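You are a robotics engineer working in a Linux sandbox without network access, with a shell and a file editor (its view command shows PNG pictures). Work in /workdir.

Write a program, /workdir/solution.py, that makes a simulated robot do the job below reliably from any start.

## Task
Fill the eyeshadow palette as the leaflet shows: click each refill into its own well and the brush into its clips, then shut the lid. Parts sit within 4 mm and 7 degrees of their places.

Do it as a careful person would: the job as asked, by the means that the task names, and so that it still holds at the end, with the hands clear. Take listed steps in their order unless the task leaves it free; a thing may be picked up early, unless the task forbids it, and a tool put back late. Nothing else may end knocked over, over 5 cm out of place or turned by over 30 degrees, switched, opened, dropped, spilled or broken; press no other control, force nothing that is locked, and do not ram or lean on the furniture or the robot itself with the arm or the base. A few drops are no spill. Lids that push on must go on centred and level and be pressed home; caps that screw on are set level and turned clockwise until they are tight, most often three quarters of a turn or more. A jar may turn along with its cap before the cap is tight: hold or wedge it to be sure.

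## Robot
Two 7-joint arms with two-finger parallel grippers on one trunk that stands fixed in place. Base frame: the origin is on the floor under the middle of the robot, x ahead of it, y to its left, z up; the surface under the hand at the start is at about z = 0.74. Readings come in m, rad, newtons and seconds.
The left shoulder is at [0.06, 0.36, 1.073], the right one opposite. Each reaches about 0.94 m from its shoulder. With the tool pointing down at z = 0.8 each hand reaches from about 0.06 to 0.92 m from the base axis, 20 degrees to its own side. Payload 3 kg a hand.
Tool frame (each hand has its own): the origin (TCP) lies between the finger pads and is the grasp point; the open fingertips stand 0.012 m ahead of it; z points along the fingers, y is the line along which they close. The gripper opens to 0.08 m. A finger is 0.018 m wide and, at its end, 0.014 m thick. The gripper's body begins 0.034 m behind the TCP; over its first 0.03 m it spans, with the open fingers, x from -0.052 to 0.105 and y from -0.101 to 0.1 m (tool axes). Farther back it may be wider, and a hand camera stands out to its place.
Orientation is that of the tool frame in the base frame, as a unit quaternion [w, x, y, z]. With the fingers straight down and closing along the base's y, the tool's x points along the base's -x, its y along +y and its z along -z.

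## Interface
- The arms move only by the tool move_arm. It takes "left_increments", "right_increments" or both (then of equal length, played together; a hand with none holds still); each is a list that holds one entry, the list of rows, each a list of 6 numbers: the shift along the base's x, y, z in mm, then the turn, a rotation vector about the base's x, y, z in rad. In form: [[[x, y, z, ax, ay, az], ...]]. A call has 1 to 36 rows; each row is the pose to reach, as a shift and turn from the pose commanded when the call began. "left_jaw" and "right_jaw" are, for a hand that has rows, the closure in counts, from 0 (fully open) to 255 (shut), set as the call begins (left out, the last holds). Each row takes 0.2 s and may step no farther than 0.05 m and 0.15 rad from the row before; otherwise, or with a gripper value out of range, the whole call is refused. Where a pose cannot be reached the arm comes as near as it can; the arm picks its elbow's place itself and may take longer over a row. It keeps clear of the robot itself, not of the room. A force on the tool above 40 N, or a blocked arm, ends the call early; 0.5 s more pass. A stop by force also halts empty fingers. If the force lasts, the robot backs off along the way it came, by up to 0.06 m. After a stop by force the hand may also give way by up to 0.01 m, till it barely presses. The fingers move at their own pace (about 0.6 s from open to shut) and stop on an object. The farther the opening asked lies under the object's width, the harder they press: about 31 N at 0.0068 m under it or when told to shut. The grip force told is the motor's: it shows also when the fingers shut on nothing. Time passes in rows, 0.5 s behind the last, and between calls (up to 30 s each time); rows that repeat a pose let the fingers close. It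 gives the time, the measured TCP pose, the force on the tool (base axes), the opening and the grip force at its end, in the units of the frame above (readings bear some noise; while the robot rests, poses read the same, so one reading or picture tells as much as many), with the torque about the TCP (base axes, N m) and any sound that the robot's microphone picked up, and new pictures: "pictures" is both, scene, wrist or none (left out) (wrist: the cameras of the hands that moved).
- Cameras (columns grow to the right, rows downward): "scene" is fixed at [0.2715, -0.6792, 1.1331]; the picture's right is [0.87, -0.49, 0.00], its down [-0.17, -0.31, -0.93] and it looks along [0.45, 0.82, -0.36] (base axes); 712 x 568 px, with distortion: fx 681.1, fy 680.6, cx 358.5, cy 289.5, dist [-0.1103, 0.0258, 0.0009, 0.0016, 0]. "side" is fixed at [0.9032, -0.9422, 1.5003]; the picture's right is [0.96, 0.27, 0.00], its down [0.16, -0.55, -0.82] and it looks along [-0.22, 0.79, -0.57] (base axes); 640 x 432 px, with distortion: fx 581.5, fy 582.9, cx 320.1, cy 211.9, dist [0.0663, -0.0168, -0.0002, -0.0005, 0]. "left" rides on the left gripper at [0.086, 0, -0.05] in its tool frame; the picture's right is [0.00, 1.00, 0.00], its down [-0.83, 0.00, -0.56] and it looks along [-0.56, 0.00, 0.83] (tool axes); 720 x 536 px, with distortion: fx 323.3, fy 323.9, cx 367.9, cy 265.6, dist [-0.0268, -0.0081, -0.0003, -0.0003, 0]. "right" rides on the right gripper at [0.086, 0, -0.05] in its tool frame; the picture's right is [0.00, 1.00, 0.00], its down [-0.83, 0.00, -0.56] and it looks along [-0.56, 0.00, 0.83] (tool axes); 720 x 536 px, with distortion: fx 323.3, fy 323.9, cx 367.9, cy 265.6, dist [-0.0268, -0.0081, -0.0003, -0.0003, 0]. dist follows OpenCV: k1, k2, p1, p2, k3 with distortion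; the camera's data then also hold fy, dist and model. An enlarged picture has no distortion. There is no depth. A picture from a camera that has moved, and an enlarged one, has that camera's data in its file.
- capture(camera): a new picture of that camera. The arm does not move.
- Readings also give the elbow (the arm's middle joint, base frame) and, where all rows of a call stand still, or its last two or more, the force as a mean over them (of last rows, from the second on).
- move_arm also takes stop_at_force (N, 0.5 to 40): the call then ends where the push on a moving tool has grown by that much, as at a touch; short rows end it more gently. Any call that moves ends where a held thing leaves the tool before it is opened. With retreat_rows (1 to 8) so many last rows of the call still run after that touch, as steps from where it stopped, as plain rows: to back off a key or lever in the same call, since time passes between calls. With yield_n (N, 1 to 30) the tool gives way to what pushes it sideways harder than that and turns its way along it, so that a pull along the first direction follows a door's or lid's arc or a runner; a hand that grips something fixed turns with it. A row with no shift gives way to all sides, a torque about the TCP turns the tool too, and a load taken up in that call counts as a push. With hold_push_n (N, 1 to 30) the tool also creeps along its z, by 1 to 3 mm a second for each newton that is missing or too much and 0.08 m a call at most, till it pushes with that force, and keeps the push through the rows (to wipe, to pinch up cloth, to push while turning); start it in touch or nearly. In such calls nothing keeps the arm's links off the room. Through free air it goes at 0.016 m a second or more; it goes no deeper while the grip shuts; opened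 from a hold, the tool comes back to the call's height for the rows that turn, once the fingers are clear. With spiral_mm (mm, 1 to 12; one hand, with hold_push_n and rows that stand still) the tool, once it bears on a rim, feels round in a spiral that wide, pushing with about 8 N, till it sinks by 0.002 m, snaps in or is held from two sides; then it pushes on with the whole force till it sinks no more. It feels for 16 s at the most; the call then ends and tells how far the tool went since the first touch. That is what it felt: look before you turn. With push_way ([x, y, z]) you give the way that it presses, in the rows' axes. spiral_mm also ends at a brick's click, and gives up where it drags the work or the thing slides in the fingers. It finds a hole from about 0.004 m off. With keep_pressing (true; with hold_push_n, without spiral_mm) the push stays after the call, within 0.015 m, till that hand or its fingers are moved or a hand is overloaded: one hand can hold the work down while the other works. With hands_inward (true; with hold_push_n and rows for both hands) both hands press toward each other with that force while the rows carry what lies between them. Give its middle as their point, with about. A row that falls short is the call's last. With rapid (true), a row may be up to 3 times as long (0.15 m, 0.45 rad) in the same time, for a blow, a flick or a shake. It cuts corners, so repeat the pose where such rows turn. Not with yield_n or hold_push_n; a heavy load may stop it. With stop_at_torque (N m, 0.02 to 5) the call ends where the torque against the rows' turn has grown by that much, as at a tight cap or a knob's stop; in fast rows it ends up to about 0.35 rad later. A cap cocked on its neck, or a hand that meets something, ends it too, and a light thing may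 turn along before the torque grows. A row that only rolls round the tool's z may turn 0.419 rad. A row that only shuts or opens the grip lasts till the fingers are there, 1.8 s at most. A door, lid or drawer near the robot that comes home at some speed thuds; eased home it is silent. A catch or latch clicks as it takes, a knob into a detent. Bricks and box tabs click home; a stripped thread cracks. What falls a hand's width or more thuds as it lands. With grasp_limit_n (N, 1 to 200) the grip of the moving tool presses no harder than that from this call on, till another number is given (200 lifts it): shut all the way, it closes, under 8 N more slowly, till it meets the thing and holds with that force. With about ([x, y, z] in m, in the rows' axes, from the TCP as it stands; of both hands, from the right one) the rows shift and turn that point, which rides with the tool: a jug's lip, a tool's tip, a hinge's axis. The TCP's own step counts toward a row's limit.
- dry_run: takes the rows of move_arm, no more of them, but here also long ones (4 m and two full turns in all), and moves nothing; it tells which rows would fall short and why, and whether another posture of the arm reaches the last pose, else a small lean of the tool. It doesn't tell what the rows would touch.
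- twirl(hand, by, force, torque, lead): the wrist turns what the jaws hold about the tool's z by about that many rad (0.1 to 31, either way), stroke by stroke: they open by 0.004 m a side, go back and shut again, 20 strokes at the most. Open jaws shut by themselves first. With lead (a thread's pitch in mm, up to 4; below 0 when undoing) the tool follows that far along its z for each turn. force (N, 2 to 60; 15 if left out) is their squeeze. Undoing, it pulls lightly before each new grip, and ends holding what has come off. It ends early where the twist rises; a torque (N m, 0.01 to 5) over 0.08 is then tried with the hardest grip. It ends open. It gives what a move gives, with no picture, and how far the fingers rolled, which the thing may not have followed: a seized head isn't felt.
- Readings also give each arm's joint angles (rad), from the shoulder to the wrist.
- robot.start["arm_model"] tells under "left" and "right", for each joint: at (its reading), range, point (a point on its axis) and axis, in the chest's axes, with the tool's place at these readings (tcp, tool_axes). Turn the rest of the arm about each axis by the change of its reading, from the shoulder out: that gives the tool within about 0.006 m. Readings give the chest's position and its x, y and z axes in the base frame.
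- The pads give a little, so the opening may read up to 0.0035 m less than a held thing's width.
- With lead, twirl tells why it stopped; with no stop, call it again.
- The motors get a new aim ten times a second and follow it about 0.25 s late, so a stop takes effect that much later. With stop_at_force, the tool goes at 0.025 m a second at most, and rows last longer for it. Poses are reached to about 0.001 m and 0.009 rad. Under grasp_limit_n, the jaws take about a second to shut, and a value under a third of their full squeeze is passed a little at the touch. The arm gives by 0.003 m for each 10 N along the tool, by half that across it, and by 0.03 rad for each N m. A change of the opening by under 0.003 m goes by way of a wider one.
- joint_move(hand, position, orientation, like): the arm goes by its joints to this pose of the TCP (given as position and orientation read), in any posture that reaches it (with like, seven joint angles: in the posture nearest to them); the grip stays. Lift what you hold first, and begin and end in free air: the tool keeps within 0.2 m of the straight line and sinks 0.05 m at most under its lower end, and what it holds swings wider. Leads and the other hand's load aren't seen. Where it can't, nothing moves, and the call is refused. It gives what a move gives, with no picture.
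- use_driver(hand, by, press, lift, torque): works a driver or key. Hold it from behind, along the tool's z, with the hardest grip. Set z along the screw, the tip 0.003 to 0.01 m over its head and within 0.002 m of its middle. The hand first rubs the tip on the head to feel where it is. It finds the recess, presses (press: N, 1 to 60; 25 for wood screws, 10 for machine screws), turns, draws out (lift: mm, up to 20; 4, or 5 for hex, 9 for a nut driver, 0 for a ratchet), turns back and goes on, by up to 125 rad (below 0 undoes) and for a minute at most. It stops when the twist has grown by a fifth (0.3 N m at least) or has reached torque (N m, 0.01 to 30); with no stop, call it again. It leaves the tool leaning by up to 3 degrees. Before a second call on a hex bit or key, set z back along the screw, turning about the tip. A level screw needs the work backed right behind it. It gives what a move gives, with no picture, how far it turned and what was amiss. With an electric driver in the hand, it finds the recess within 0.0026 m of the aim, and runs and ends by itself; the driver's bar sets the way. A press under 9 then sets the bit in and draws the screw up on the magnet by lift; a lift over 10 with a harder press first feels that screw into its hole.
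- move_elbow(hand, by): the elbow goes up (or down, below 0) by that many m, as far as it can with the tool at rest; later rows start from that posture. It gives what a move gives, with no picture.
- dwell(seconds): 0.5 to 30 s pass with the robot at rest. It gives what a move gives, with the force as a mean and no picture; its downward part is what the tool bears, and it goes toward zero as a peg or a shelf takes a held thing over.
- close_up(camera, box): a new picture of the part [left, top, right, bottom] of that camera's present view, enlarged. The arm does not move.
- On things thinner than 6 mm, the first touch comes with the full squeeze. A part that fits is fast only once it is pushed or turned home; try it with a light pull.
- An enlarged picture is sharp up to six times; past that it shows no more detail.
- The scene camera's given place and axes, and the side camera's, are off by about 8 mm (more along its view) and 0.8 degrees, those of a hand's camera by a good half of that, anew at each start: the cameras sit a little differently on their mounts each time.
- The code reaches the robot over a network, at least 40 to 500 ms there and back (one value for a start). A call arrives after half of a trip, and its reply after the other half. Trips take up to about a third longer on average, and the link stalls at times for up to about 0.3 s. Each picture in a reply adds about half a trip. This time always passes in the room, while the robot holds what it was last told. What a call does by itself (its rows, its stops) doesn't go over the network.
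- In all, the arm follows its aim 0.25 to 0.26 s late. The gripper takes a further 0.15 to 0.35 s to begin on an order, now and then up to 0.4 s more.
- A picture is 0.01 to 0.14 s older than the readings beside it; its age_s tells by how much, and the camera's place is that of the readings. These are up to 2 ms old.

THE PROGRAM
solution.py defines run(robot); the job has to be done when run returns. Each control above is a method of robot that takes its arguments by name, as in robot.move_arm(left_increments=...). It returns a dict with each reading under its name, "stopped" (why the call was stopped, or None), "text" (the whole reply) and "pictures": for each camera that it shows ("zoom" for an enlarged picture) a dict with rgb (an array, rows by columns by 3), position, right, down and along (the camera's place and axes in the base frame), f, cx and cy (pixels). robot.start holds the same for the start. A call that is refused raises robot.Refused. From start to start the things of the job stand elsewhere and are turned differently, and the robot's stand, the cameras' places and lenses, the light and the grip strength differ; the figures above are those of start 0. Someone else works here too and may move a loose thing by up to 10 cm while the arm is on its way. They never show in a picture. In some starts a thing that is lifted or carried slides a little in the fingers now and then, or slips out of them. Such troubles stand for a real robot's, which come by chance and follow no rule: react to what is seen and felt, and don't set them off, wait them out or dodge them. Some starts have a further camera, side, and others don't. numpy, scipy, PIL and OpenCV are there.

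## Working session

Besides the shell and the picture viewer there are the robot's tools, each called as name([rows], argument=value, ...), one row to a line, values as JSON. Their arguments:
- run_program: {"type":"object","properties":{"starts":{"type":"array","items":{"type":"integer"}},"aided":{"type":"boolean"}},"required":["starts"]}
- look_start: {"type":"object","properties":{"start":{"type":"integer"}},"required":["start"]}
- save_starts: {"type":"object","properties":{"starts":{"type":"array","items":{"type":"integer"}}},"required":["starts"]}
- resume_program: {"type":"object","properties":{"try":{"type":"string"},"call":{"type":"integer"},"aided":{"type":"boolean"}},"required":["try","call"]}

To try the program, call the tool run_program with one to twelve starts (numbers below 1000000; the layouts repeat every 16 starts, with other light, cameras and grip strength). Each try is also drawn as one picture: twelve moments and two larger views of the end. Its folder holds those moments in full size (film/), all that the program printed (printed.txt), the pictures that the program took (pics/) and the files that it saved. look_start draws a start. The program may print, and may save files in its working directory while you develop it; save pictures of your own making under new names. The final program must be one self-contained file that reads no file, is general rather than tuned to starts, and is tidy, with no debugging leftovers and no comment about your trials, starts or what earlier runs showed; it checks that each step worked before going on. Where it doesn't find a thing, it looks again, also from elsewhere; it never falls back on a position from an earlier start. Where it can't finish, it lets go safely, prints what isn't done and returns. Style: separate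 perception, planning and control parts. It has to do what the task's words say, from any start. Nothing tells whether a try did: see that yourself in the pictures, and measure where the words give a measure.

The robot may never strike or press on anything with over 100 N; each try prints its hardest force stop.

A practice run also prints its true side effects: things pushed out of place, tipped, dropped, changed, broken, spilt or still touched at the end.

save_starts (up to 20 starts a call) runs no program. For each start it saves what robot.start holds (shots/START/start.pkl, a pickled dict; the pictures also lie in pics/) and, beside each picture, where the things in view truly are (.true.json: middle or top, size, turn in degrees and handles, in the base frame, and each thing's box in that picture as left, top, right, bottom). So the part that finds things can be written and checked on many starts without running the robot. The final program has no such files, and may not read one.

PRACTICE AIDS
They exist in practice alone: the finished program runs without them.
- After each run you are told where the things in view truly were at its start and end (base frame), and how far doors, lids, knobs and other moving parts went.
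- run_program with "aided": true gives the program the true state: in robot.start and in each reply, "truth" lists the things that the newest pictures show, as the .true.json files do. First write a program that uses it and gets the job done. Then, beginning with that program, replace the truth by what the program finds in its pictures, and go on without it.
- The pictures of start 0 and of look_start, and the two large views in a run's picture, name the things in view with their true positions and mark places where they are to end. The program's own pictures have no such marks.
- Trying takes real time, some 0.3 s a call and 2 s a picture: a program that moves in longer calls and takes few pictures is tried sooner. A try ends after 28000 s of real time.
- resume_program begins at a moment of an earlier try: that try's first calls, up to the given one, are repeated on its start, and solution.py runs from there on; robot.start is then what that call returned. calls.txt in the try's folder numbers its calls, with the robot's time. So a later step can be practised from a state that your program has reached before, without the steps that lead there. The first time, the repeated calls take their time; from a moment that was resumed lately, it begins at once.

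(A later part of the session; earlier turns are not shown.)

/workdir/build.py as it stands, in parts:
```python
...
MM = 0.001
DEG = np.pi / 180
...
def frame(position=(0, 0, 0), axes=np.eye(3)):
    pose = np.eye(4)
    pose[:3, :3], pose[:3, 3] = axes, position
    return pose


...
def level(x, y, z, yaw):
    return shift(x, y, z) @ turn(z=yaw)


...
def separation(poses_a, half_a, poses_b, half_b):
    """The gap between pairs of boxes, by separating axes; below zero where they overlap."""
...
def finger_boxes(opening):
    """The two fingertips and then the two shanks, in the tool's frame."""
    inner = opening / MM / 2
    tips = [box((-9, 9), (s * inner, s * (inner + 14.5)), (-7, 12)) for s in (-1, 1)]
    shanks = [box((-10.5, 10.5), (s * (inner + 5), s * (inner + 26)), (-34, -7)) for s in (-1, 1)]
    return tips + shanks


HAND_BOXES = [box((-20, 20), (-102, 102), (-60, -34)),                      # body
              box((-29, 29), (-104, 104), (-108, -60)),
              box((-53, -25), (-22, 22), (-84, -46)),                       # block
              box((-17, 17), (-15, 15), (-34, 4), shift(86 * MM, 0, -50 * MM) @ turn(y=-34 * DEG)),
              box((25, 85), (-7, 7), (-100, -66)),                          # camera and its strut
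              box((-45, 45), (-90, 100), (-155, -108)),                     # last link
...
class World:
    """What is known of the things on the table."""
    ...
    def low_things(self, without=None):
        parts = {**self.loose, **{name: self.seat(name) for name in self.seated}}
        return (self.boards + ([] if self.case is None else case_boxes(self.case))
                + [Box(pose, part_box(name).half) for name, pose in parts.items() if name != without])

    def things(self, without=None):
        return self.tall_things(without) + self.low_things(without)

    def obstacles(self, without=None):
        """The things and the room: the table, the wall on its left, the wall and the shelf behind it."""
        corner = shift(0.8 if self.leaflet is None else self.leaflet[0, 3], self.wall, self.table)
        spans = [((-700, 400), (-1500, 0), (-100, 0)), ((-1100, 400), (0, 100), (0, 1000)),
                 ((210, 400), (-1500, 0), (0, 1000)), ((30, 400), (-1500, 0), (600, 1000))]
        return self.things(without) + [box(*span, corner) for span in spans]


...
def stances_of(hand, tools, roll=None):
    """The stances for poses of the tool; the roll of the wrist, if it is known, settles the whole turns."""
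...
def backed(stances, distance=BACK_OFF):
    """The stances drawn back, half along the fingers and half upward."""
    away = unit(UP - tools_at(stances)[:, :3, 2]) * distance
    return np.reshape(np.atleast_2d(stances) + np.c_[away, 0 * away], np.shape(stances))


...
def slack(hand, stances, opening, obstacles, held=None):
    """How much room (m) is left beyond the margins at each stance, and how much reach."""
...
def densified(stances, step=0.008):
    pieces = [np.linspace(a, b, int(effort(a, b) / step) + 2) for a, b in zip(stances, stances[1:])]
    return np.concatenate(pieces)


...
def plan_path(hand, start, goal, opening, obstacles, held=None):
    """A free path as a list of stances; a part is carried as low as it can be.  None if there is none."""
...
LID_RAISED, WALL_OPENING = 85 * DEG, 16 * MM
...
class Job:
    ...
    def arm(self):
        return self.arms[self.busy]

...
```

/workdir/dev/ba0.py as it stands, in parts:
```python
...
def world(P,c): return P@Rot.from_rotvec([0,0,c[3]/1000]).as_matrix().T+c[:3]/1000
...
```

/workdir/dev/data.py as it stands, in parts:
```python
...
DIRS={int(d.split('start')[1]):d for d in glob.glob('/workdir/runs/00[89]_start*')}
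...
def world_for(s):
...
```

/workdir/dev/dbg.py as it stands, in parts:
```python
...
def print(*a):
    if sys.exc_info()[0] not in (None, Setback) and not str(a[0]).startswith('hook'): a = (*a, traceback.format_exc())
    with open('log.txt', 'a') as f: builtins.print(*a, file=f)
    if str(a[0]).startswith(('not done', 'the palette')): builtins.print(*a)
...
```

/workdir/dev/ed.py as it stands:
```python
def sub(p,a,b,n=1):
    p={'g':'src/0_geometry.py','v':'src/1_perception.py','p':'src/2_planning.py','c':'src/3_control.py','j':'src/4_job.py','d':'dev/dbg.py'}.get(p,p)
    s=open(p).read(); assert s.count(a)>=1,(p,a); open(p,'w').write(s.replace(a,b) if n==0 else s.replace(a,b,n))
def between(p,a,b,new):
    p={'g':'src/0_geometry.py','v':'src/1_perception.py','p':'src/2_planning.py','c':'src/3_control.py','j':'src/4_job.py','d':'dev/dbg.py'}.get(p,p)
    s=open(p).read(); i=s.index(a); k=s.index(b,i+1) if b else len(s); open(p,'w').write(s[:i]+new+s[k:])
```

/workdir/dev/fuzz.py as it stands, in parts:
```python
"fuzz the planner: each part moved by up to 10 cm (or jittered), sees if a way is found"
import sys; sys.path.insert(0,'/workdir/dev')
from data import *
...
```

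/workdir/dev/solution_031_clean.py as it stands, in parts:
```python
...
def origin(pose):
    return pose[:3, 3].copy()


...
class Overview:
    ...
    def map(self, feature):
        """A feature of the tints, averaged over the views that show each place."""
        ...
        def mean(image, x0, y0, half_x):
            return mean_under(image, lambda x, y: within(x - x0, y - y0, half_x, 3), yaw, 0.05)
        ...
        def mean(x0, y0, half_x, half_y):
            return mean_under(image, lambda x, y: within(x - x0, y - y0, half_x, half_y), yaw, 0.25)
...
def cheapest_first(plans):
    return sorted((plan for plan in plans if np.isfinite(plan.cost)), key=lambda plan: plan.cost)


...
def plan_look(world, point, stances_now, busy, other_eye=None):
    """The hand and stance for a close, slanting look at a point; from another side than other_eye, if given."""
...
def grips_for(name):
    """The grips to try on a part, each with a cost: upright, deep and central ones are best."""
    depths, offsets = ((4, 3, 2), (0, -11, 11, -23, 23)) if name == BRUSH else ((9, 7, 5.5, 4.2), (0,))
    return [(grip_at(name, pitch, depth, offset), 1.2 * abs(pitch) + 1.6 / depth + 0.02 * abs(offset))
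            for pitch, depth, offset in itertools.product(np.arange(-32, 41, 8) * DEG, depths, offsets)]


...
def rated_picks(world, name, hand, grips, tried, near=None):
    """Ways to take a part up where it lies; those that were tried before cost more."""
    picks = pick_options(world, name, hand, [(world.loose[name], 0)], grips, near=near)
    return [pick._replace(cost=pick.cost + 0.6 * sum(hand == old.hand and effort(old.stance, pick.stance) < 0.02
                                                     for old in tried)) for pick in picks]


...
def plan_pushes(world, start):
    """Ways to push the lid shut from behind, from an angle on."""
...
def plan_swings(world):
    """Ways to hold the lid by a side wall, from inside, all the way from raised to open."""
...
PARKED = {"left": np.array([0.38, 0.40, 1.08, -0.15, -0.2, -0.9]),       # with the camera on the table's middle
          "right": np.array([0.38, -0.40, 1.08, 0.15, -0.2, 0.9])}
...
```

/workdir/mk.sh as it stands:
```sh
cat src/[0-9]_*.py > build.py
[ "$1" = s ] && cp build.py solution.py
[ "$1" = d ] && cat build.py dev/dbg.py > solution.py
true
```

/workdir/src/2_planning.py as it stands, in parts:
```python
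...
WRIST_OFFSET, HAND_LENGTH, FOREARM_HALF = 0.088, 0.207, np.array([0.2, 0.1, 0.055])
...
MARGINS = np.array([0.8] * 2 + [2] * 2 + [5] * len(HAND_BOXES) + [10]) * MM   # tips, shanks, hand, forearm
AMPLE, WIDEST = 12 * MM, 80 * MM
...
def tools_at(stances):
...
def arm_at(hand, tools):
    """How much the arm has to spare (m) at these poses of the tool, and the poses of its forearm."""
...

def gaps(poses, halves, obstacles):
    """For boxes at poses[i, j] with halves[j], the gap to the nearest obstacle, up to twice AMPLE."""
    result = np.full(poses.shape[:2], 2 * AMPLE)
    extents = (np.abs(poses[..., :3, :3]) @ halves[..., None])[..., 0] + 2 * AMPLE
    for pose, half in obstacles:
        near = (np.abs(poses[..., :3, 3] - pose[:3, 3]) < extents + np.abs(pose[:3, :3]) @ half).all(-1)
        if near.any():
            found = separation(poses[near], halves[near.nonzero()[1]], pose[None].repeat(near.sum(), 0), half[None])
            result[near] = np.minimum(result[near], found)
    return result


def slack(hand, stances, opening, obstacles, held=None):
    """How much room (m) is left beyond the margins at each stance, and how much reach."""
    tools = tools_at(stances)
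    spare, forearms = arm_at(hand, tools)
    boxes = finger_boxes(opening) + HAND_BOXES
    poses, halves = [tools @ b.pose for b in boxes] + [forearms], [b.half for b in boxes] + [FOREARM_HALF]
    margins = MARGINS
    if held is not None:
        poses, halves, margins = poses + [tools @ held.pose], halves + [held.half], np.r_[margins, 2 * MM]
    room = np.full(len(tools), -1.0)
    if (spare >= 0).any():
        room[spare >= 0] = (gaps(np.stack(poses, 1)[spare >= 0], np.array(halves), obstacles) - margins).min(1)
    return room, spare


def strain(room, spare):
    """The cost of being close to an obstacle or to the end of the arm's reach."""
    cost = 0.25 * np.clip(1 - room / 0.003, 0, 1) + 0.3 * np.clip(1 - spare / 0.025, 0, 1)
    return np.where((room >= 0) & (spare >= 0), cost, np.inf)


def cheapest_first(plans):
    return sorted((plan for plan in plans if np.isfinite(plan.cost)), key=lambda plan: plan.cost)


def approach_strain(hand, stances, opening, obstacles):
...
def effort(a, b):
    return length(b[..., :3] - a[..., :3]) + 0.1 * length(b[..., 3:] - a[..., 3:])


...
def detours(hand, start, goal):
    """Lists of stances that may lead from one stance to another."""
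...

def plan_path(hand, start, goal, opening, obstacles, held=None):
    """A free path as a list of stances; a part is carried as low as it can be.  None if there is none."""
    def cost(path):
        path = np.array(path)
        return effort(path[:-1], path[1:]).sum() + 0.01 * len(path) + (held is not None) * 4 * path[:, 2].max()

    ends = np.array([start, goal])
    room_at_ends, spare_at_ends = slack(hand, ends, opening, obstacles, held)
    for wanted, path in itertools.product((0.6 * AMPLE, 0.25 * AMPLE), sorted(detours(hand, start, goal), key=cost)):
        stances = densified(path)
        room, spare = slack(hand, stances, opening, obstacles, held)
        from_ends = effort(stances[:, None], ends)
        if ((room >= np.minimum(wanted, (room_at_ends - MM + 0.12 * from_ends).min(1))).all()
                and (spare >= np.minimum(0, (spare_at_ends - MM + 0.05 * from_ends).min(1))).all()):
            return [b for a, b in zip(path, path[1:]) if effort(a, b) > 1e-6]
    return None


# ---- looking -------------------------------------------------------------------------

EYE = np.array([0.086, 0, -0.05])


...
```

View /tmp/m.png

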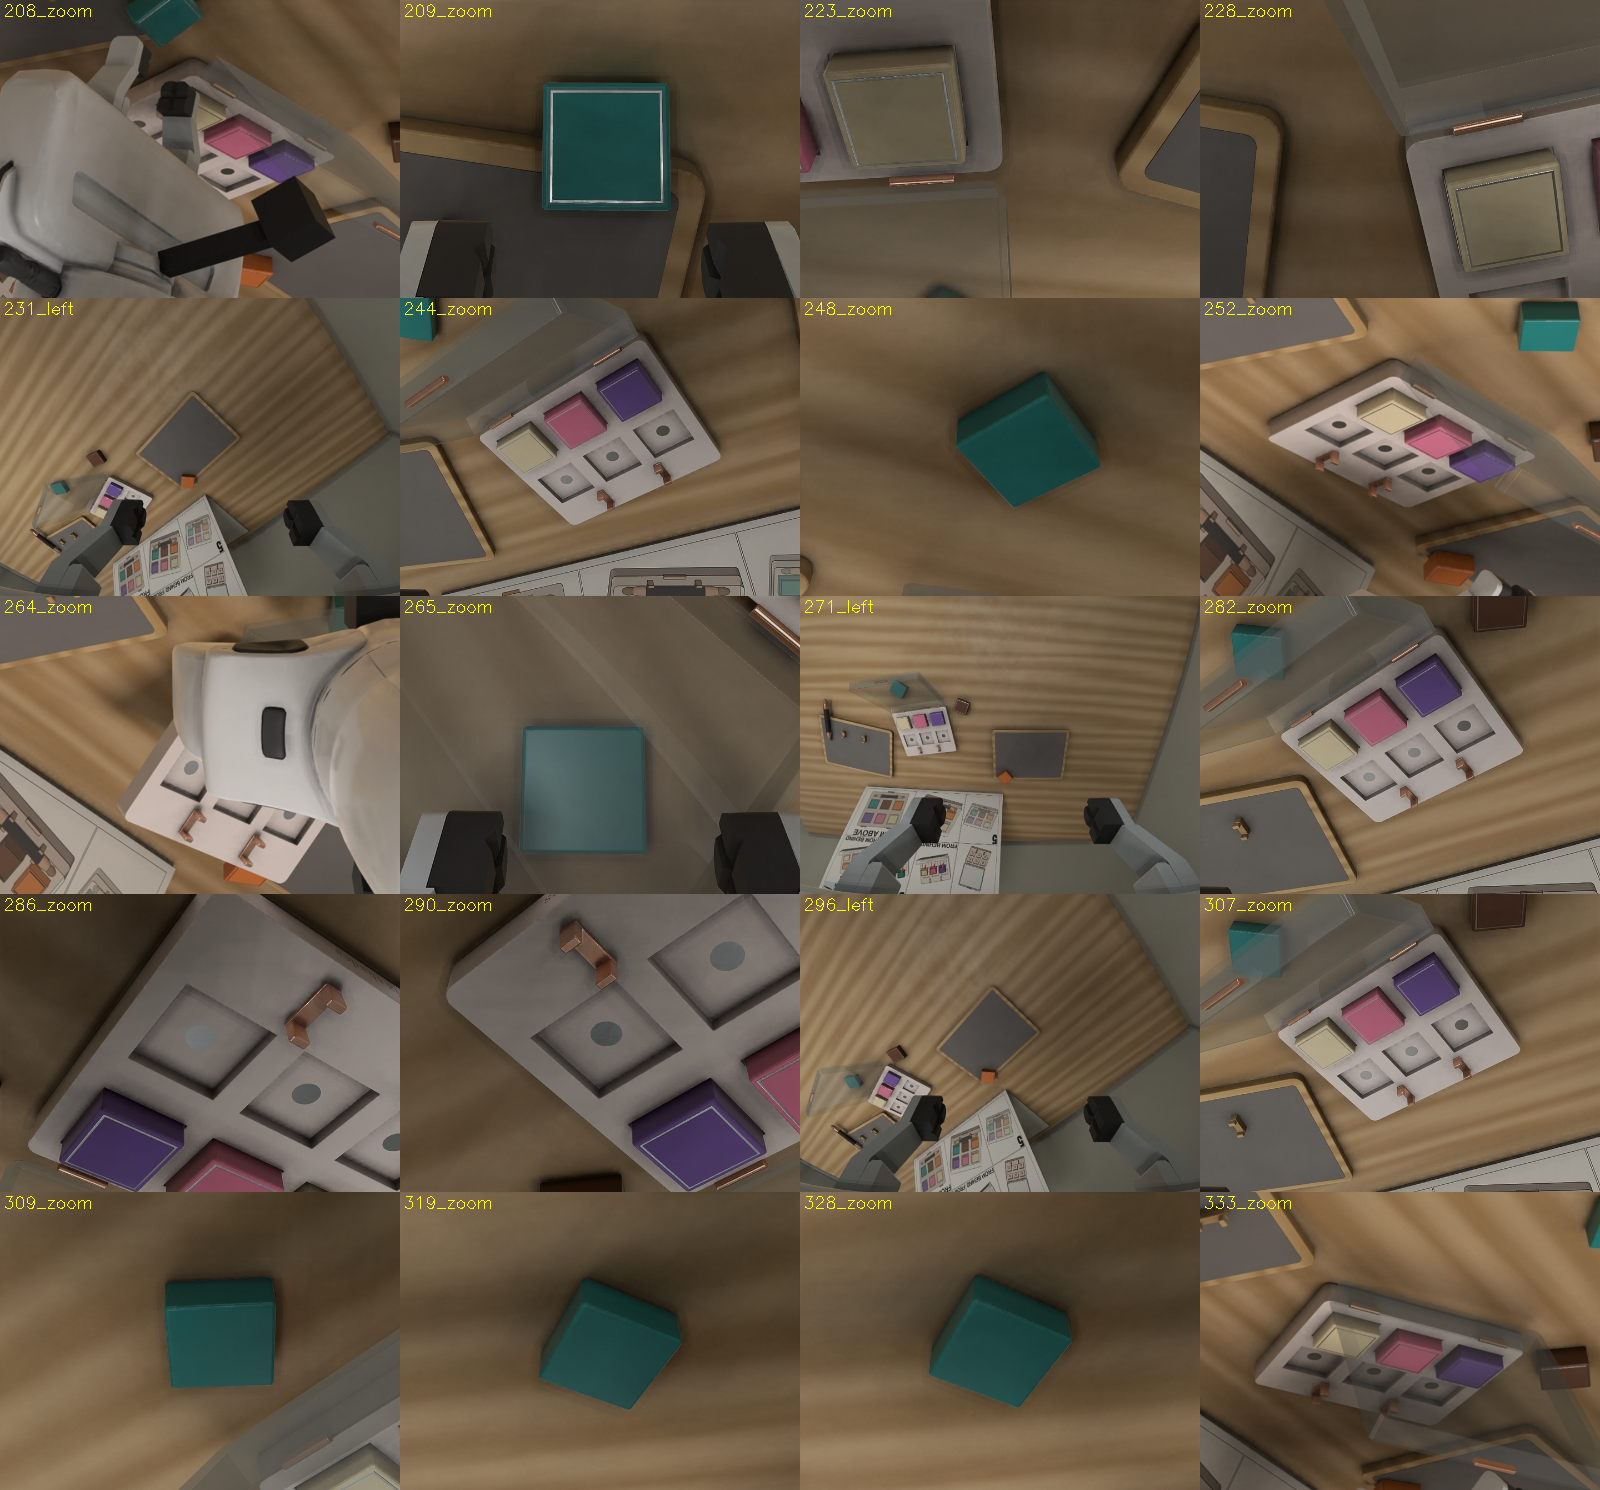

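```bash
cd /workdir; cat > solution.py <<'E'
import numpy as np
def run(robot):
    s = robot.start
    for k in s:
        if k.startswith(('left_', 'right_')) and 'joint' not in k or k == 'stopped' or 'joint' in k: print(k, s[k])
    robot.capture(camera='scene'); robot.capture(camera='left'); robot.capture(camera='right')
E
```

```text
(no output)
```

resume_program(try="033_start88", call=219)

```text
start 88: the program ran to its end; ended at 502 s after 3 calls; force stops 0; side effects: none; picture: runs/034_start88/film.png
truly, at the start (base frame, m): palette case middle [0.68, 0.078, 0.751], turned 99.0 degrees; cream eyeshadow refill middle [0.732, 0.424, 0.756], turned 73.0 degrees; pink eyeshadow refill middle [0.751, -0.191, 0.753], turned -90.0 degrees; purple eyeshadow refill middle [0.565, 0.336, 0.747], turned -77.0 degrees; orange eyeshadow refill middle [0.757, 0.261, 0.756], turned 127.0 degrees; brown eyeshadow refill middle [0.561, 0.155, 0.747], turned -113.0 degrees; teal eyeshadow refill middle [0.61, -0.064, 0.753], turned 83.0 degrees; eyeshadow brush middle [0.591, -0.203, 0.754], turned -14.0 degrees; brush board middle [0.672, -0.152, 0.75], turned -104.0 degrees; palette lid middle [0.574, 0.06, 0.797], turned to 125.0 degrees (shut 0.0, open 125.0); refill board middle [0.696, 0.327, 0.744], turned -90.0 degrees
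truly, at the end (base frame, m): palette case middle [0.68, 0.078, 0.751], turned 99.0 degrees; cream eyeshadow refill middle [0.653, 0.03, 0.756], turned 9.0 degrees; pink eyeshadow refill middle [0.647, 0.073, 0.756], turned -81.0 degrees; purple eyeshadow refill middle [0.64, 0.117, 0.756], turned -81.0 degrees; orange eyeshadow refill middle [0.757, 0.261, 0.756], turned 127.0 degrees; brown eyeshadow refill middle [0.561, 0.155, 0.747], turned -113.0 degrees; teal eyeshadow refill middle [0.535, 0.013, 0.747], turned 146.0 degrees; eyeshadow brush middle [0.591, -0.203, 0.754], turned -14.0 degrees; palette lid middle [0.611, 0.068, 0.817], turned to 85.5 degrees (shut 0.0, open 125.0); refill board middle [0.696, 0.327, 0.744], turned -90.0 degrees; palette leaflet middle [0.908, 0.038, 0.873], turned -93.0 degrees; brush board middle [0.672, -0.152, 0.75], turned -104.0 degrees
truly, parts that move: palette lid turns from 0 (shut) to 125 (open) degrees: 125 at the start, 85.5 to 125 on the way, 85.5 at the end
stopped None
left_position [0.6484, 0.1421, 0.8443]
left_orientation [-0.421, -0.071, 0.903, -0.035]
left_force [-0.3, 1.1, 0.0]
left_torque [0.0, 0.03, -0.02]
left_grip_width 0.0165
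left_gripper_force 0.1
left_joint angles [0.098, 1.19, 0.302, 0.822, 0.099, 1.941, 0.487]
left_elbow [0.3782, 0.3029, 1.1165]
right_position [0.3791, -0.4007, 1.0797]
right_orientation [0.123, -0.43, 0.894, 0.026]
right_force [-0.5, 0.6, -0.3]
right_torque [-0.02, -0.02, -0.02]
right_grip_width 0.0796
right_gripper_force 0.0
right_joint angles [-0.08, -0.866, -0.129, 2.834, 0.101, 1.0, -1.117]
right_elbow [-0.1278, -0.3565, 1.3414]
left joints allow a turn about the tool's z of [4.363, -1.745]
```

resume_program(try="033_start88", call=221)

```text
start 88: the program ran to its end; ended at 508 s after 3 calls; force stops 0; side effects: none; picture: runs/035_start88/film.png
truly, at the start (base frame, m): palette case middle [0.68, 0.078, 0.751], turned 99.0 degrees; cream eyeshadow refill middle [0.732, 0.424, 0.756], turned 73.0 degrees; pink eyeshadow refill middle [0.751, -0.191, 0.753], turned -90.0 degrees; purple eyeshadow refill middle [0.565, 0.336, 0.747], turned -77.0 degrees; orange eyeshadow refill middle [0.757, 0.261, 0.756], turned 127.0 degrees; brown eyeshadow refill middle [0.561, 0.155, 0.747], turned -113.0 degrees; teal eyeshadow refill middle [0.61, -0.064, 0.753], turned 83.0 degrees; eyeshadow brush middle [0.591, -0.203, 0.754], turned -14.0 degrees; brush board middle [0.672, -0.152, 0.75], turned -104.0 degrees; palette lid middle [0.574, 0.06, 0.797], turned to 125.0 degrees (shut 0.0, open 125.0); refill board middle [0.696, 0.327, 0.744], turned -90.0 degrees
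truly, at the end (base frame, m): palette case middle [0.68, 0.078, 0.751], turned 99.0 degrees; cream eyeshadow refill middle [0.653, 0.03, 0.756], turned 9.0 degrees; pink eyeshadow refill middle [0.647, 0.073, 0.756], turned -81.0 degrees; purple eyeshadow refill middle [0.64, 0.117, 0.756], turned -81.0 degrees; orange eyeshadow refill middle [0.757, 0.261, 0.756], turned 127.0 degrees; brown eyeshadow refill middle [0.561, 0.155, 0.747], turned -113.0 degrees; teal eyeshadow refill middle [0.535, 0.013, 0.747], turned 146.0 degrees; eyeshadow brush middle [0.591, -0.203, 0.754], turned -14.0 degrees; palette lid middle [0.589, 0.064, 0.81], turned to 106.2 degrees (shut 0.0, open 125.0); refill board middle [0.696, 0.327, 0.744], turned -90.0 degrees; brush board middle [0.672, -0.152, 0.75], turned -104.0 degrees; palette leaflet middle [0.908, 0.038, 0.873], turned -93.0 degrees
truly, parts that move: palette lid turns from 0 (shut) to 125 (open) degrees: 125 at the start, 85.5 to 125 on the way, 106.2 at the end
stopped None
left_position [0.6104, 0.093, 0.8382]
left_orientation [-0.222, 0.295, 0.929, -0.003]
left_force [-0.3, 1.1, 0.1]
left_torque [0.0, 0.02, -0.02]
left_grip_width 0.0425
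left_gripper_force 0.1
left_joint angles [0.11, 0.794, 0.408, 1.525, -0.218, 1.325, -0.042]
left_elbow [0.3322, 0.2959, 1.2395]
right_position [0.379, -0.4007, 1.0798]
right_orientation [0.123, -0.43, 0.894, 0.026]
right_force [-0.7, 0.6, -0.3]
right_torque [-0.02, -0.03, -0.02]
right_grip_width 0.0796
right_gripper_force 0.0
right_joint angles [-0.08, -0.866, -0.129, 2.834, 0.101, 1.0, -1.117]
right_elbow [-0.1278, -0.3565, 1.3414]
left joints allow a turn about the tool's z of [4.014, -2.443]
```

resume_program(try="033_start88", call=223)

```text
start 88: the program ran to its end; ended at 515 s after 3 calls; force stops 0; side effects: pl lid is still touched; picture: runs/036_start88/film.png
truly, at the start (base frame, m): palette case middle [0.68, 0.078, 0.751], turned 99.0 degrees; cream eyeshadow refill middle [0.732, 0.424, 0.756], turned 73.0 degrees; pink eyeshadow refill middle [0.751, -0.191, 0.753], turned -90.0 degrees; purple eyeshadow refill middle [0.565, 0.336, 0.747], turned -77.0 degrees; orange eyeshadow refill middle [0.757, 0.261, 0.756], turned 127.0 degrees; brown eyeshadow refill middle [0.561, 0.155, 0.747], turned -113.0 degrees; teal eyeshadow refill middle [0.61, -0.064, 0.753], turned 83.0 degrees; eyeshadow brush middle [0.591, -0.203, 0.754], turned -14.0 degrees; brush board middle [0.672, -0.152, 0.75], turned -104.0 degrees; palette lid middle [0.574, 0.06, 0.797], turned to 125.0 degrees (shut 0.0, open 125.0); refill board middle [0.696, 0.327, 0.744], turned -90.0 degrees
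truly, at the end (base frame, m): palette case middle [0.631, 0.065, 0.791], turned 102.0 degrees; cream eyeshadow refill middle [0.611, 0.016, 0.776], turned 12.0 degrees; pink eyeshadow refill middle [0.602, 0.059, 0.775], turned -78.0 degrees; purple eyeshadow refill middle [0.593, 0.102, 0.775], turned -78.0 degrees; orange eyeshadow refill middle [0.757, 0.261, 0.756], turned 127.0 degrees; brown eyeshadow refill middle [0.561, 0.155, 0.747], turned -113.0 degrees; teal eyeshadow refill middle [0.524, 0.008, 0.747], turned 145.0 degrees; eyeshadow brush middle [0.591, -0.203, 0.754], turned -14.0 degrees; palette lid middle [0.52, 0.042, 0.763], turned to 125.0 degrees (shut 0.0, open 125.0); brush board middle [0.672, -0.152, 0.75], turned -104.0 degrees; refill board middle [0.696, 0.327, 0.744], turned -90.0 degrees; palette leaflet middle [0.908, 0.038, 0.873], turned -93.0 degrees
truly, parts that move: palette lid turns from 0 (shut) to 125 (open) degrees: 125 at the start, 85.5 to 125 on the way, 125 at the end
stopped None
left_position [0.5204, -0.008, 0.7896]
left_orientation [-0.181, 0.817, 0.427, 0.343]
left_force [1.4, 1.8, 2.6]
left_torque [0.01, 0.14, -0.08]
left_grip_width 0.0423
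left_gripper_force 0.1
left_joint angles [0.565, 0.756, 0.34, 1.813, -1.107, 1.22, -0.583]
left_elbow [0.2752, 0.1889, 1.2495]
right_position [0.3791, -0.4006, 1.0798]
right_orientation [0.123, -0.43, 0.894, 0.026]
right_force [-0.6, 0.7, -0.3]
right_torque [-0.03, -0.03, -0.02]
right_grip_width 0.0796
right_gripper_force 0.0
right_joint angles [-0.08, -0.866, -0.131, 2.834, 0.101, 1.0, -1.117]
right_elbow [-0.1278, -0.3565, 1.3414]
left joints allow a turn about the tool's z of [3.142, -3.84]
```

```bash
cd /workdir; cp dev/solution_031_clean.py solution.py; cat > /tmp/t20.py <<'E'
import sys; sys.path.insert(0,'/workdir')
from build import *
np.set_printoptions(precision=4,suppress=True)
def tool(p,q): w,x,y,z=q; return frame(p,Rotation.from_quat([x,y,z,w]).as_matrix())
w=World(); w.case=level(.68,.078,.754,(99+90)*DEG); w.lid_angles=[LID_RAISED]; w.seated=['purple','pink','cream']; w.leaflet=level(.84,.038,.74,-3*DEG); w.wall=.6
a=stances_of('left',tool([0.6484, 0.1421, 0.8443],[-0.421, -0.071, 0.903, -0.035]),.487)[0]
b=stances_of('left',tool([0.5204, -0.008, 0.7896],[-0.181, 0.817, 0.427, 0.343]),-.583)[0]
ob=w.obstacles()
for s in (a,backed(a,.02),b): print(s,slack('left',s,.042,ob))
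for s in (a,backed(a,.02)):
    p=plan_path('left',s,b,.042,ob); print(p and np.array(p))
    if p: r,sp=slack('left',densified([s]+p),.042,ob); print(r[r>-1].min(),sp.min())
E
python3 /tmp/t20.py; grep -n "slack(" src/*.py
```

```text
[ 0.6484  0.1421  0.8443 -0.1403  0.8615  0.1569] (array([-1.]), array([-0.0001]))
[ 0.6567  0.1435  0.8624 -0.1403  0.8615  0.1569] (array([-1.]), array([-0.0072]))
[ 0.5204 -0.008   0.7896  0.6557 -0.4521 -2.1784] (array([0.014]), array([0.1627]))
[[ 0.5204 -0.008   0.7896  0.6557 -0.4521 -2.1784]]
-0.04594012236964609 -0.00011053055713239335
[[ 0.5204 -0.008   0.7896  0.6557 -0.4521 -2.1784]]
-0.0416496017251293 -0.007220382131242764
src/2_planning.py:160:def slack(hand, stances, opening, obstacles, held=None):
src/2_planning.py:187:    cost = strain(*slack(hand, stances, opening, obstacles))
src/2_planning.py:191:            cost[free] += 0.3 * strain(*slack(hand, backed(stances[free], distance), opening, obstacles))
src/2_planning.py:239:    room_at_ends, spare_at_ends = slack(hand, ends, opening, obstacles, held)
src/2_planning.py:242:        room, spare = slack(hand, stances, opening, obstacles, held)
src/2_planning.py:274:        room, spare = slack(hand, stances, 0.08, grown(world.obstacles(), 0.02))
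src/2_planning.py:285:        room, spare = slack(hand, stances, 0.08, grown(world.obstacles(), 0.015))
src/2_planning.py:569:                    cost[free] += 0.1 * strain(*slack(hand, stances[free] + np.r_[step, 0, 0, 0], 0, obstacles))
src/2_planning.py:631:    room, spare = slack(hand, stances, opening, world.obstacles(LID))
src/4_job.py:58:        if opening is not None and slack(self.busy, self.arm.stance, opening, obstacles)[0][0] < 0:
```

```bash
cd /workdir; cat > /tmp/e1.py <<'E'
import sys; sys.path.insert(0,'/workdir/dev')
from ed import *
between('p','def gaps(poses, halves, obstacles):','def strain(room, spare):','''def gaps(poses, halves, obstacles):
    """For boxes at poses[i, j] with halves[j], the gap [i, j, k] to each obstacle, up to twice AMPLE."""
    result = np.full((*poses.shape[:2], len(obstacles)), 2 * AMPLE)
    extents = (np.abs(poses[..., :3, :3]) @ halves[..., None])[..., 0] + 2 * AMPLE
    for k, (pose, half) in enumerate(obstacles):
        near = (np.abs(poses[..., :3, 3] - pose[:3, 3]) < extents + np.abs(pose[:3, :3]) @ half).all(-1)
        if near.any():
            found = separation(poses[near], halves[near.nonzero()[1]], pose[None].repeat(near.sum(), 0), half[None])
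            result[near, k] = np.minimum(2 * AMPLE, found)
    return result


def rooms(hand, stances, opening, obstacles, held=None):
    """How much room (m) is left beyond the margins, at each stance and to each obstacle."""
    tools = tools_at(stances)
    boxes = finger_boxes(opening) + HAND_BOXES
    poses, halves = [tools @ b.pose for b in boxes] + [arm_at(hand, tools)[1]], [b.half for b in boxes] + [FOREARM_HALF]
    margins = MARGINS
    if held is not None:
        poses, halves, margins = poses + [tools @ held.pose], halves + [held.half], np.r_[margins, 2 * MM]
    return (gaps(np.stack(poses, 1), np.array(halves), obstacles) - margins[:, None]).min(1)


def reach(hand, stances):
    return arm_at(hand, tools_at(stances))[0]


def slack(hand, stances, opening, obstacles):
    """The room to the nearest obstacle at each stance, and the reach to spare; no room where it is out of reach."""
    spare = reach(hand, stances)
    room = np.full(len(spare), -np.inf)
    if (spare >= 0).any():
        room[spare >= 0] = rooms(hand, stances[spare >= 0], opening, obstacles).min(1)
    return room, spare


''')
between('p','def plan_path(','# ---- looking','''def plan_path(hand, start, goal, opening, obstacles, held=None):
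    """A free path as a list of stances; None if there is none.  A part is carried as low as it can be.  Near its
    ends a path may be as tight as they are, but it may overlap only what they overlap themselves."""
    def cost(path):
        path = np.array(path)
        return effort(path[:-1], path[1:]).sum() + 0.01 * len(path) + (held is not None) * 4 * path[:, 2].max()

    ends = np.array([start, goal])
    room_at_ends, spare_at_ends = rooms(hand, ends, opening, obstacles, held), reach(hand, ends)
    room_at_ends = np.minimum(room_at_ends, np.maximum(room_at_ends.min(1, keepdims=True), 0))
    for wanted, path in itertools.product((0.6 * AMPLE, 0.25 * AMPLE), sorted(detours(hand, start, goal), key=cost)):
        stances = densified(path)
        from_ends = effort(stances[:, None], ends)
        least_spare = np.minimum(0, (spare_at_ends - MM + 0.05 * from_ends).min(1))
        least_room = np.minimum(wanted, (room_at_ends - MM + 0.12 * from_ends[..., None]).min(1))
        if ((reach(hand, stances) >= least_spare).all()
                and (rooms(hand, stances, opening, obstacles, held) >= least_room).all()):
            return [b for a, b in zip(path, path[1:]) if effort(a, b) > 1e-6]
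    return None


''')
sub('j','slack(self.busy, self.arm.stance, opening, obstacles)[0][0] < 0','rooms(self.busy, self.arm.stance, opening, obstacles).min() < 0')
E
cp -r src dev/src_031; python3 /tmp/e1.py; grep -n "gaps(" src/*.py; sed -n '/^# ---- picking and placing/,/^def rated_picks/p' src/2_planning.py
```

```text
src/2_planning.py:148:def gaps(poses, halves, obstacles):
src/2_planning.py:168:    return (gaps(np.stack(poses, 1), np.array(halves), obstacles) - margins[:, None]).min(1)
src/2_planning.py:402:    free = np.minimum(gaps(places, np.array([[room, room, 0.05]]), world.low_things(name)),
src/2_planning.py:403:                      gaps(places, np.array([[0.1, 0.1, 0.25]]), tall)) > 0
src/2_planning.py:550:    room = gaps(path, part_box(name).half[None], world.things(name))[:, 0]
src/2_planning.py:608:    cramped = gaps(fallen[None, None], REFILL_HALF[None], obstacles).min() < 0
# ---- picking and placing -------------------------------------------------------------

UPRIGHT = [(np.eye(4), 0)]
FROM_SIDE = UPRIGHT + [(turn(y=tilt * DEG), 0.4) for tilt in (-10, 10)]
FROM_BACK = [(turn(y=np.pi / 2) @ attitude, cost) for attitude, cost in FROM_SIDE] + [(turn(x=np.pi), 5)]


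def grip_at(name, pitch, depth, offset=0, askew=0.0):
    """The grip that reaches so many mm under a refill's top or the brush's axis, so far from its middle."""
    tip = (0 if name == BRUSH else REFILL_HALF[2]) - (depth - 7.5 * abs(np.sin(pitch))) * MM
    return inverse(level(offset * MM, 0, tip, askew) @ turn(y=pitch) @ DOWNWARD @ shift(z=-FINGERTIP))


def grips_for(name):
    """The grips to try on a part, each with a cost: upright, deep and central ones are best."""
    depths, offsets = ((4, 3, 2), (0, -11, 11, -23, 23)) if name == BRUSH else ((9, 7, 5.5, 4.2), (0,))
    return [(grip_at(name, pitch, depth, offset), 1.2 * abs(pitch) + 1.6 / depth + 0.02 * abs(offset))
            for pitch, depth, offset in itertools.product(np.arange(-32, 41, 8) * DEG, depths, offsets)]


def end_grips():
    """Grips that will do to lift the brush out of a corner."""
    return [(grip_at(BRUSH, pitch * DEG, 3, offset, askew * DEG), 1.3 + 0.02 * abs(pitch) + 0.03 * abs(askew))
            for pitch, offset, askew in itertools.product(range(-24, 25, 8), (-42, 42), (0, -10, 10))]


def corner_grips(name):
    """Grips over an edge of a refill, with which it can lie flat as well as stand on its side."""
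    return [(grip_at(name, pitch * DEG, depth, np.sign(pitch) * offset), 1.6 / depth + 0.03 * offset)
            for pitch, depth, offset in itertools.product((-38, -30, 38, 46), (10, 8), (4, 8, 11))]


def from_below(grips):
    """The like grips on a refill that lies on its top."""
    return [(grip @ turn(x=np.pi), cost) for grip, cost in grips]


def in_sight(grip):
    """Whether the hand's camera is high enough over a part in this grip to measure it."""
    return grip[0, 2] > -0.3


def likenesses(name):
    """The turns that leave a part as it is, each with a cost."""
    if name == BRUSH:
        return [(turn(z=flip) @ turn(x=roll * DEG), 0.02 * abs(roll))
                for flip in (0, np.pi) for roll in (0, -8, 8, -16, 16)]
    return [(turn(z=k * np.pi / 2), 0) for k in range(4)]


def options(world, name, hand, poses, grips, openings, near=None, keep_yaw=False):
    """For each grip, the cheapest way for the hand to have the part at one of the poses, as an Option.
    The poses, the grips and the openings come in pairs with their costs; a yaw like that of the stance
    `near` is preferred, or even kept."""
    ends = [(pose @ like, cost + extra) for pose, cost in poses for like, extra in likenesses(name)]
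    tools = np.array([pose for pose, _ in ends]) @ np.array([inverse(grip) for grip, _ in grips])[:, None]
    stances = stances_of(hand, tools)
    base = np.add.outer([cost for _, cost in grips], [cost for _, cost in ends])
    turning = 0 if near is None else np.abs(stances[:, 5] - near[5])
    awkward = 0.5 * length(stances[:, 3:5]) + 0.02 * turning + np.where(keep_yaw & (turning > 0.6), np.inf, 0)
    base = base + awkward.reshape(base.shape)
    costs = np.array([base + extra + approach_strain(hand, stances, opening, world.obstacles(name)).reshape(base.shape)
                      for opening, extra in openings])
    found = []
    for index, (grip, _) in enumerate(grips):
        wide, end = np.unravel_index(costs[:, index].argmin(), costs[:, index].shape)
        found.append(Option(costs[wide, index, end], hand, grip, stances[index * len(ends) + end], openings[wide][0]))
    return found


def width_of(name):
    return 2 * part_box(name).half[1]


def pick_options(world, name, hand, poses, grips, **yaw):
    openings = [(width_of(name) + 10 * MM, 0), (width_of(name) + 5 * MM, 0.2)]
    return options(world, name, hand, poses, grips, openings, **yaw)


def seat_options(world, name, hand, grips, drops=(0, 1, 2, 3.5), **yaw):
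    """Ways to let a part go over its seat: as low as the fingers can come beside its neighbours."""
    lowest = 4.5 * MM if name == BRUSH else WELL_DEPTH + 0.3 * MM
    poses = [(shift(z=lowest + drop * MM) @ world.seat(name), 0.1 * drop) for drop in drops]
    return options(world, name, hand, poses, [(grip, 0) for grip in grips], [(width_of(name) + 5 * MM, 0)], **yaw)


def free_spots(world, name):
    """Places on the bare table where a part can be laid down, and taken up again for its seat."""
    room = part_box(name).half[0] + 0.025
    places = np.array([[shift(x, y, world.table)]
                       for x in np.arange(0.42, 0.72, 0.03) for y in np.arange(-0.36, 0.4, 0.03)])
    tall = world.with_lid(LID_OPEN, *world.lid_angles).tall_things()
    free = np.minimum(gaps(places, np.array([[room, room, 0.05]]), world.low_things(name)),
                      gaps(places, np.array([[0.1, 0.1, 0.25]]), tall)) > 0
    return places[free]


def resting(name, spot, attitude):
    """The pose of a part so turned, with its lowest point just above a spot."""
    return shift(z=np.abs(attitude[2, :3]) @ part_box(name).half + 0.5 * MM) @ spot @ attitude


def rest_options(world, name, hand, grips, attitudes, near):
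    """For each grip, a way to lay a part down on the table in one of the attitudes, not far from a stance."""
    def detour(spot):
        farthest = max(length((origin(spot) - shoulder)[:2]) for shoulder in SHOULDERS.values())
        return length(origin(spot) - near[:3]) + distance_between(spot, world.case) + 4 * max(farthest - 0.74, 0)

    spots, yaws = sorted(free_spots(world, name), key=detour), np.arange(0, 360, 30) * DEG
    poses = [(resting(name, spot @ turn(z=yaw), attitude), cost + detour(spot))
             for spot in spots[:3] + spots[6:30:8] for yaw in yaws for attitude, cost in attitudes]
    if not poses:
        return [Option(np.inf, hand, grip, near, WIDEST) for grip in grips]
    return options(world, name, hand, poses, [(grip, 0) for grip in grips], [(width_of(name) + 8 * MM, 0)], near)


def rated_picks(world, name, hand, grips, tried, near=None):
```

```bash
cd /workdir; cat > /tmp/e2.py <<'E'
import sys; sys.path.insert(0,'/workdir/dev')
from ed import *
sub('p','''    free = np.minimum(gaps(places, np.array([[room, room, 0.05]]), world.low_things(name)),
                      gaps(places, np.array([[0.1, 0.1, 0.25]]), tall)) > 0
''','''    free = np.minimum(gaps(places, np.array([[room, room, 0.05]]), world.low_things(name)).min(2),
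                      gaps(places, np.array([[0.1, 0.1, 0.25]]), tall).min(2)) > 0
''')
sub('p','world.things(name))[:, 0]','world.things(name)).min((1, 2))')
E
python3 /tmp/e2.py; sh mk.sh; awk 'length>120' src/*.py; sed -i 's/r,sp=slack(.*$/s2=densified([s]+p); print(rooms("left",s2,.042,ob).min(),reach("left",s2).min())/' /tmp/t20.py; time python3 /tmp/t20.py; cat /tmp/t9.py; cat dev/data.py | head -60
```

```text
[ 0.6484  0.1421  0.8443 -0.1403  0.8615  0.1569] (array([-inf]), array([-0.0001]))
[ 0.6567  0.1435  0.8624 -0.1403  0.8615  0.1569] (array([-inf]), array([-0.0072]))
import sys; sys.path.insert(0,'/workdir/dev')
from data import *
import time
def desc(o):
    g=S.inverse(o.grip); return f"{o.hand[0]}(p{np.degrees(np.arctan2(-g[0,2],-g[2,2])):.0f} c{o.cost:.1f})"
def sim(w,n):
    o=f' {n[:3]}:'
    for k in range(5):
        w.lid_angles=[S.LID_OPEN]
        t0=time.time(); means,tr=S.choose_means(w,n,'left',[],[])
        if tr is None: o+='NONE'; break
        if means=='raise the lid': o+='LID '; w.lid_angles=[S.LID_RAISED]
        if means=='shove':
            sh=tr
            o+=f'SHOVE({sh.hand[0]} c{sh.cost:.1f} {sh.way[:2]} lean{np.degrees(sh.stance[3:5]).round()} top{sh.from_above} {time.time()-t0:.0f}s)'; w.loose[n]=S.shift(*sh.way)@w.loose[n]; continue
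        p=tr.pick; o+=desc(p)
        end=S.rest_options(w,n,p.hand,[p.grip],tr.attitudes,p.stance)[0] if tr.attitudes else S.seat_options(w,n,p.hand,[p.grip])[0]
        path=S.plan_path(end.hand,S.backed(p.stance),S.backed(end.stance),.032,w.obstacles(n),S.Box(p.grip,S.part_box(n).half))
        o+='!nopath' if path is None else (f'h{max(p[2] for p in path):.2f}' if max(p[2] for p in path)>.83 else '')
        if not tr.attitudes: break
        w.loose[n]=S.tools_at(end.stance)[0]@p.grip; o+=f'>z{w.loose[n][2,2]:.1f} '
    w.loose[n]=w.seat(n); h,st=S.plan_press(w,n,S.PARKED,'left')
    if h is None: o+='NOPRESS'
    elif S.length(st[3:5])>.1: o+=f'P{np.degrees(S.length(st[3:5])):.0f}'
    w.loose.pop(n); w.seated.append(n); return o
if __name__=='__main__':
  for s in (map(int,sys.argv[1:]) if sys.argv[1:] else sorted(DIRS)):
    w=world_for(s); w.wall=.6; t0=time.time()
    print(s,''.join(sim(w,n) for n in S.PARTS),round(time.time()-t0),flush=True)
import pickle,glob,numpy as np,sys,os
sys.path.insert(0,'/workdir')
np.set_printoptions(precision=3,suppress=True,linewidth=170)
DIRS={int(d.split('start')[1]):d for d in glob.glob('/workdir/runs/00[89]_start*')}
def load(f): return pickle.load(open(f,'rb'))
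def files(s,pat): return sorted(glob.glob(f'{DIRS[s]}/v*{pat}*.pkl'))
def truth(s): return load(DIRS[s]+'/truth.pkl')
import build as S, cv2
def tool_of(d):
    r=d['reading'];h=d['hand'];q=r[h+'_orientation']
    return S.frame(r[h+'_position'],S.Rotation.from_quat([*q[1:],q[0]]).as_matrix()),r[h+'_grip_width']
def view(f,cams):
    d=load(f) if isinstance(f,str) else f; T,w=tool_of(d)
    v=S.View(d['pic'],cams[d['hand']],S.placed(T,S.grown(S.finger_boxes(w)+S.HAND_BOXES[:1],.004))); v.d=d; return v
def tcase(t): c=t['palette case']; return S.level(*c['centre'][:2],.754,np.radians(c['yaw']+90))
def diff(A,B): return np.r_[(A[:3,3]-B[:3,3])*1000,np.degrees(S.wrapped(S.yaw_of(A)-S.yaw_of(B)))]
def cams_for(s):
    f=f'/tmp/cams{s}.pkl'
    cams={h:S.Camera() for h in('left','right')}
    if os.path.exists(f):
        m,case=load(f)
        for h in cams: cams[h].mount,cams[h].white=m[h]
        return cams,case
    vs=[view(g,cams) for g in files(s,'cal')]; case={}
    for h in cams:
        case[h],ag=S.calibrate([v for v in vs if v.d['hand']==h],tcase(truth(s)))
        if ag<.95: print('calib',s,h,ag)
    pickle.dump(({h:(c.mount,c.white) for h,c in cams.items()},case),open(f,'wb')); return cams,case
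def draw(v,pts_list,crop=None,scale=1,gain=1.6):
    im=np.clip(v.d['pic']['rgb'][...,::-1]*gain,0,255).astype(np.uint8)
    if v.d['pic'].get('dist') is not None: im=cv2.undistort(im,v.lens,np.array(v.d['pic']['dist']))
    o=np.zeros(2)
    if crop is not None:
        c=v.project(crop[0]); r=int(crop[1]*v.pixels_per_metre(crop[0])); o=np.round(c)-r
        im=cv2.getRectSubPix(im,(2*r+1,2*r+1),tuple(np.round(c))); scale=crop[2]/(2*r+1)
    im=cv2.resize(im,None,fx=scale,fy=scale,interpolation=cv2.INTER_CUBIC)
    for pts,col in pts_list:
        for q in ((v.project(pts) if pts.shape[-1]==3 else pts)-o+.5)*scale-.5: cv2.circle(im,tuple(int(a*16) for a in q),20,col,-1,cv2.LINE_AA,4)
    return im
def tile(ims,cols,out='/tmp/m.png'):
    h=max(i.shape[0] for i in ims);w=max(i.shape[1] for i in ims); M=np.zeros(((len(ims)+cols-1)//cols*h,cols*w,3),np.uint8)
    for k,i in enumerate(ims): M[k//cols*h:k//cols*h+i.shape[0],k%cols*w:k%cols*w+i.shape[1]]=i
    cv2.imwrite(out,M)
NAMES={n:('eyeshadow brush' if n=='brush' else n) for n in S.PARTS}
def world_for(s):
    "world from perception of the recorded views (brush from truth)"
    f=f'/tmp/world{s}.pkl'; w=S.World(); t=truth(s)
    L,B=load(f'/tmp/static{s}.pkl'); w.leaflet=L; w.boards=[S.Box(*b) for b in B]; w.case=tcase(t)
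    if os.path.exists(f): w.loose=load(f); return w
    cams,case=cams_for(s)
    for n in S.WELLS:
        v=view(files(s,'zoom_'+n)[0],cams); c=np.array(v.d['truth'][n]['centre']); p=S.fit_refill(v,n,S.shift(*c)); p[:3,3]=c; w.loose[n]=p
    b=t['eyeshadow brush']; lo,hi=b['foot_top_z']; w.loose['brush']=S.level(*b['centre'],np.radians(b['yaw']))@S.shift(z=.0005 if hi<.753 else 0)
    if s in(28,29):
        for sl in(-4.5,4.5,-5.5,5.5):
            p=w.loose['brush']@S.turn(y=np.radians(sl)); ends=S.apply(p,[[-.056,0,0],[.056,0,0]]); top=ends[ends[:,2].argmax()]
            if min(S.length(S.origin(x.pose)-top) for x in w.boards)<min(S.length(S.origin(x.pose)-S.origin(p)) for x in w.boards): w.loose['brush']=p; break
    pickle.dump(w.loose,open(f,'wb')); return w
def topdown(w,centre,half=.2,px=390,extra=(),label=''):
    im=np.full((px,px,3),255,np.uint8); k=px/2/halfTraceback (most recent call last):
  File "/tmp/t20.py", line 9, in <module>
    for s in (a,backed(a,.02),b): print(s,slack('left',s,.042,ob))
                                          ~~~~~^^^^^^^^^^^^^^^^^^
  File "/workdir/build.py", line 1104, in slack
    room[spare >= 0] = rooms(hand, stances[spare >= 0], opening, obstacles).min(1)
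                                   ~~~~~~~^^^^^^^^^^^^
IndexError: boolean index did not match indexed array along axis 0; size of axis is 6 but size of corresponding boolean axis is 1

real	0m0.370s
user	0m0.506s
sys	0m0.036s
```

```bash
cd /workdir; sed -i "s/slack('left',s,.042,ob))/slack('left',s[None],.042,ob))/" /tmp/t20.py; time python3 /tmp/t20.py; nproc; ls /tmp/world*.pkl | wc -l
cat > /tmp/t21.py <<'E'
# paths between all sorts of planned stances (slightly perturbed): old against new planner
import sys; sys.path.insert(0,'/workdir/dev')
from data import *
import importlib.util,time
sp=importlib.util.spec_from_file_location('O','/workdir/dev/solution_031_clean.py'); O=importlib.util.module_from_spec(sp); sp.loader.exec_module(O)
def one(s):
    rng=np.random.default_rng(s); w=world_for(s); w.wall=.6; out=[]
    for lid in (S.LID_OPEN,S.LID_RAISED):
        w.lid_angles=[lid]; ends={h:[('park',S.PARKED[h],.08)] for h in S.HANDS}
        for st in S.plan_swings(w)[:6]: ends[st.hand].append(('swing',st.entry,.016))
        for st in S.plan_pushes(w,lid)[:2]: ends[st.hand].append(('push',st.entry,0))
        for n in S.PARTS:
            for h in S.HANDS:
                ps=S.cheapest_first(S.rated_picks(w,n,h,S.grips_for(n),[]))
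                if ps: ends[h].append(('pick',S.backed(ps[0].stance),ps[0].opening))
            h,st=S.plan_look(w,S.origin(w.loose[n]),S.PARKED,'left')
            if h: ends[h].append(('look',st,.08))
        for h in S.HANDS:
            for _ in range(25):
                i,j=rng.choice(len(ends[h]),2,replace=False); (ka,a,oa),(kb,b,ob)=ends[h][i],ends[h][j]
                a=a+rng.normal(size=6)*[.001,.001,.001,.009,.009,.009]; op=max(oa,ob); obs=w.obstacles()
                if S.rooms(h,a,ob,obs).min()<0: a=S.backed(a,.02)
                res=[]
                for M in (O,S):
                    t=time.time(); p=M.plan_path(h,a,b,op,obs); t=time.time()-t
                    res+=[np.nan if p is None else S.rooms(h,S.densified([a]+p),op,obs).min(),t]
                out.append((s,round(lid,1),h,ka,kb,S.reach(h,a)[0],S.rooms(h,np.array([a,b]),op,obs).min(),*res))
    return out
if __name__=='__main__':
    from multiprocessing import Pool
    R=sum(Pool(6).map(one,sorted(DIRS)),[]); A=np.array([r[5:] for r in R])
    print(len(R),'none old/new',np.isnan(A[:,2]).sum(),np.isnan(A[:,4]).sum(),'deep old/new',(A[:,2]<-.003).sum(),(A[:,4]<-.003).sum(),'time',A[:,3].mean(),A[:,5].mean(),A[:,5].max())
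    for r in R:
        if not r[9]>-.003: print(r[:5],np.array(r[5:]))
E
OMP_NUM_THREADS=1 timeout 560 python3 /tmp/t21.py
```

```text
[ 0.6484  0.1421  0.8443 -0.1403  0.8615  0.1569] (array([-inf]), array([-0.0001]))
[ 0.6567  0.1435  0.8624 -0.1403  0.8615  0.1569] (array([-inf]), array([-0.0072]))
[ 0.5204 -0.008   0.7896  0.6557 -0.4521 -2.1784] (array([0.014]), array([0.1627]))
[[ 0.6484  0.1671  0.8443 -0.1403  0.8615  0.1569]
 [ 0.6484  0.1671  0.93   -0.1403  0.8615  0.1569]
 [ 0.5204 -0.008   0.93    0.6557 -0.4521 -2.1784]
 [ 0.5204 -0.008   0.7896  0.6557 -0.4521 -2.1784]]
0.014 -0.00011053055713239335
[[ 0.6567  0.1685  0.8624 -0.1403  0.8615  0.1569]
 [ 0.6567  0.1685  0.93   -0.1403  0.8615  0.1569]
 [ 0.5204 -0.008   0.93    0.6557 -0.4521 -2.1784]
 [ 0.5204 -0.008   0.7896  0.6557 -0.4521 -2.1784]]
0.014 -0.007220382131242764
2
16
1600 none old/new 0 0 deep old/new 2 0 time 0.08284262329339981 0.0966759243607521 1.2522799968719482
real	0m0.838s
user	0m0.964s
sys	0m0.056s
```

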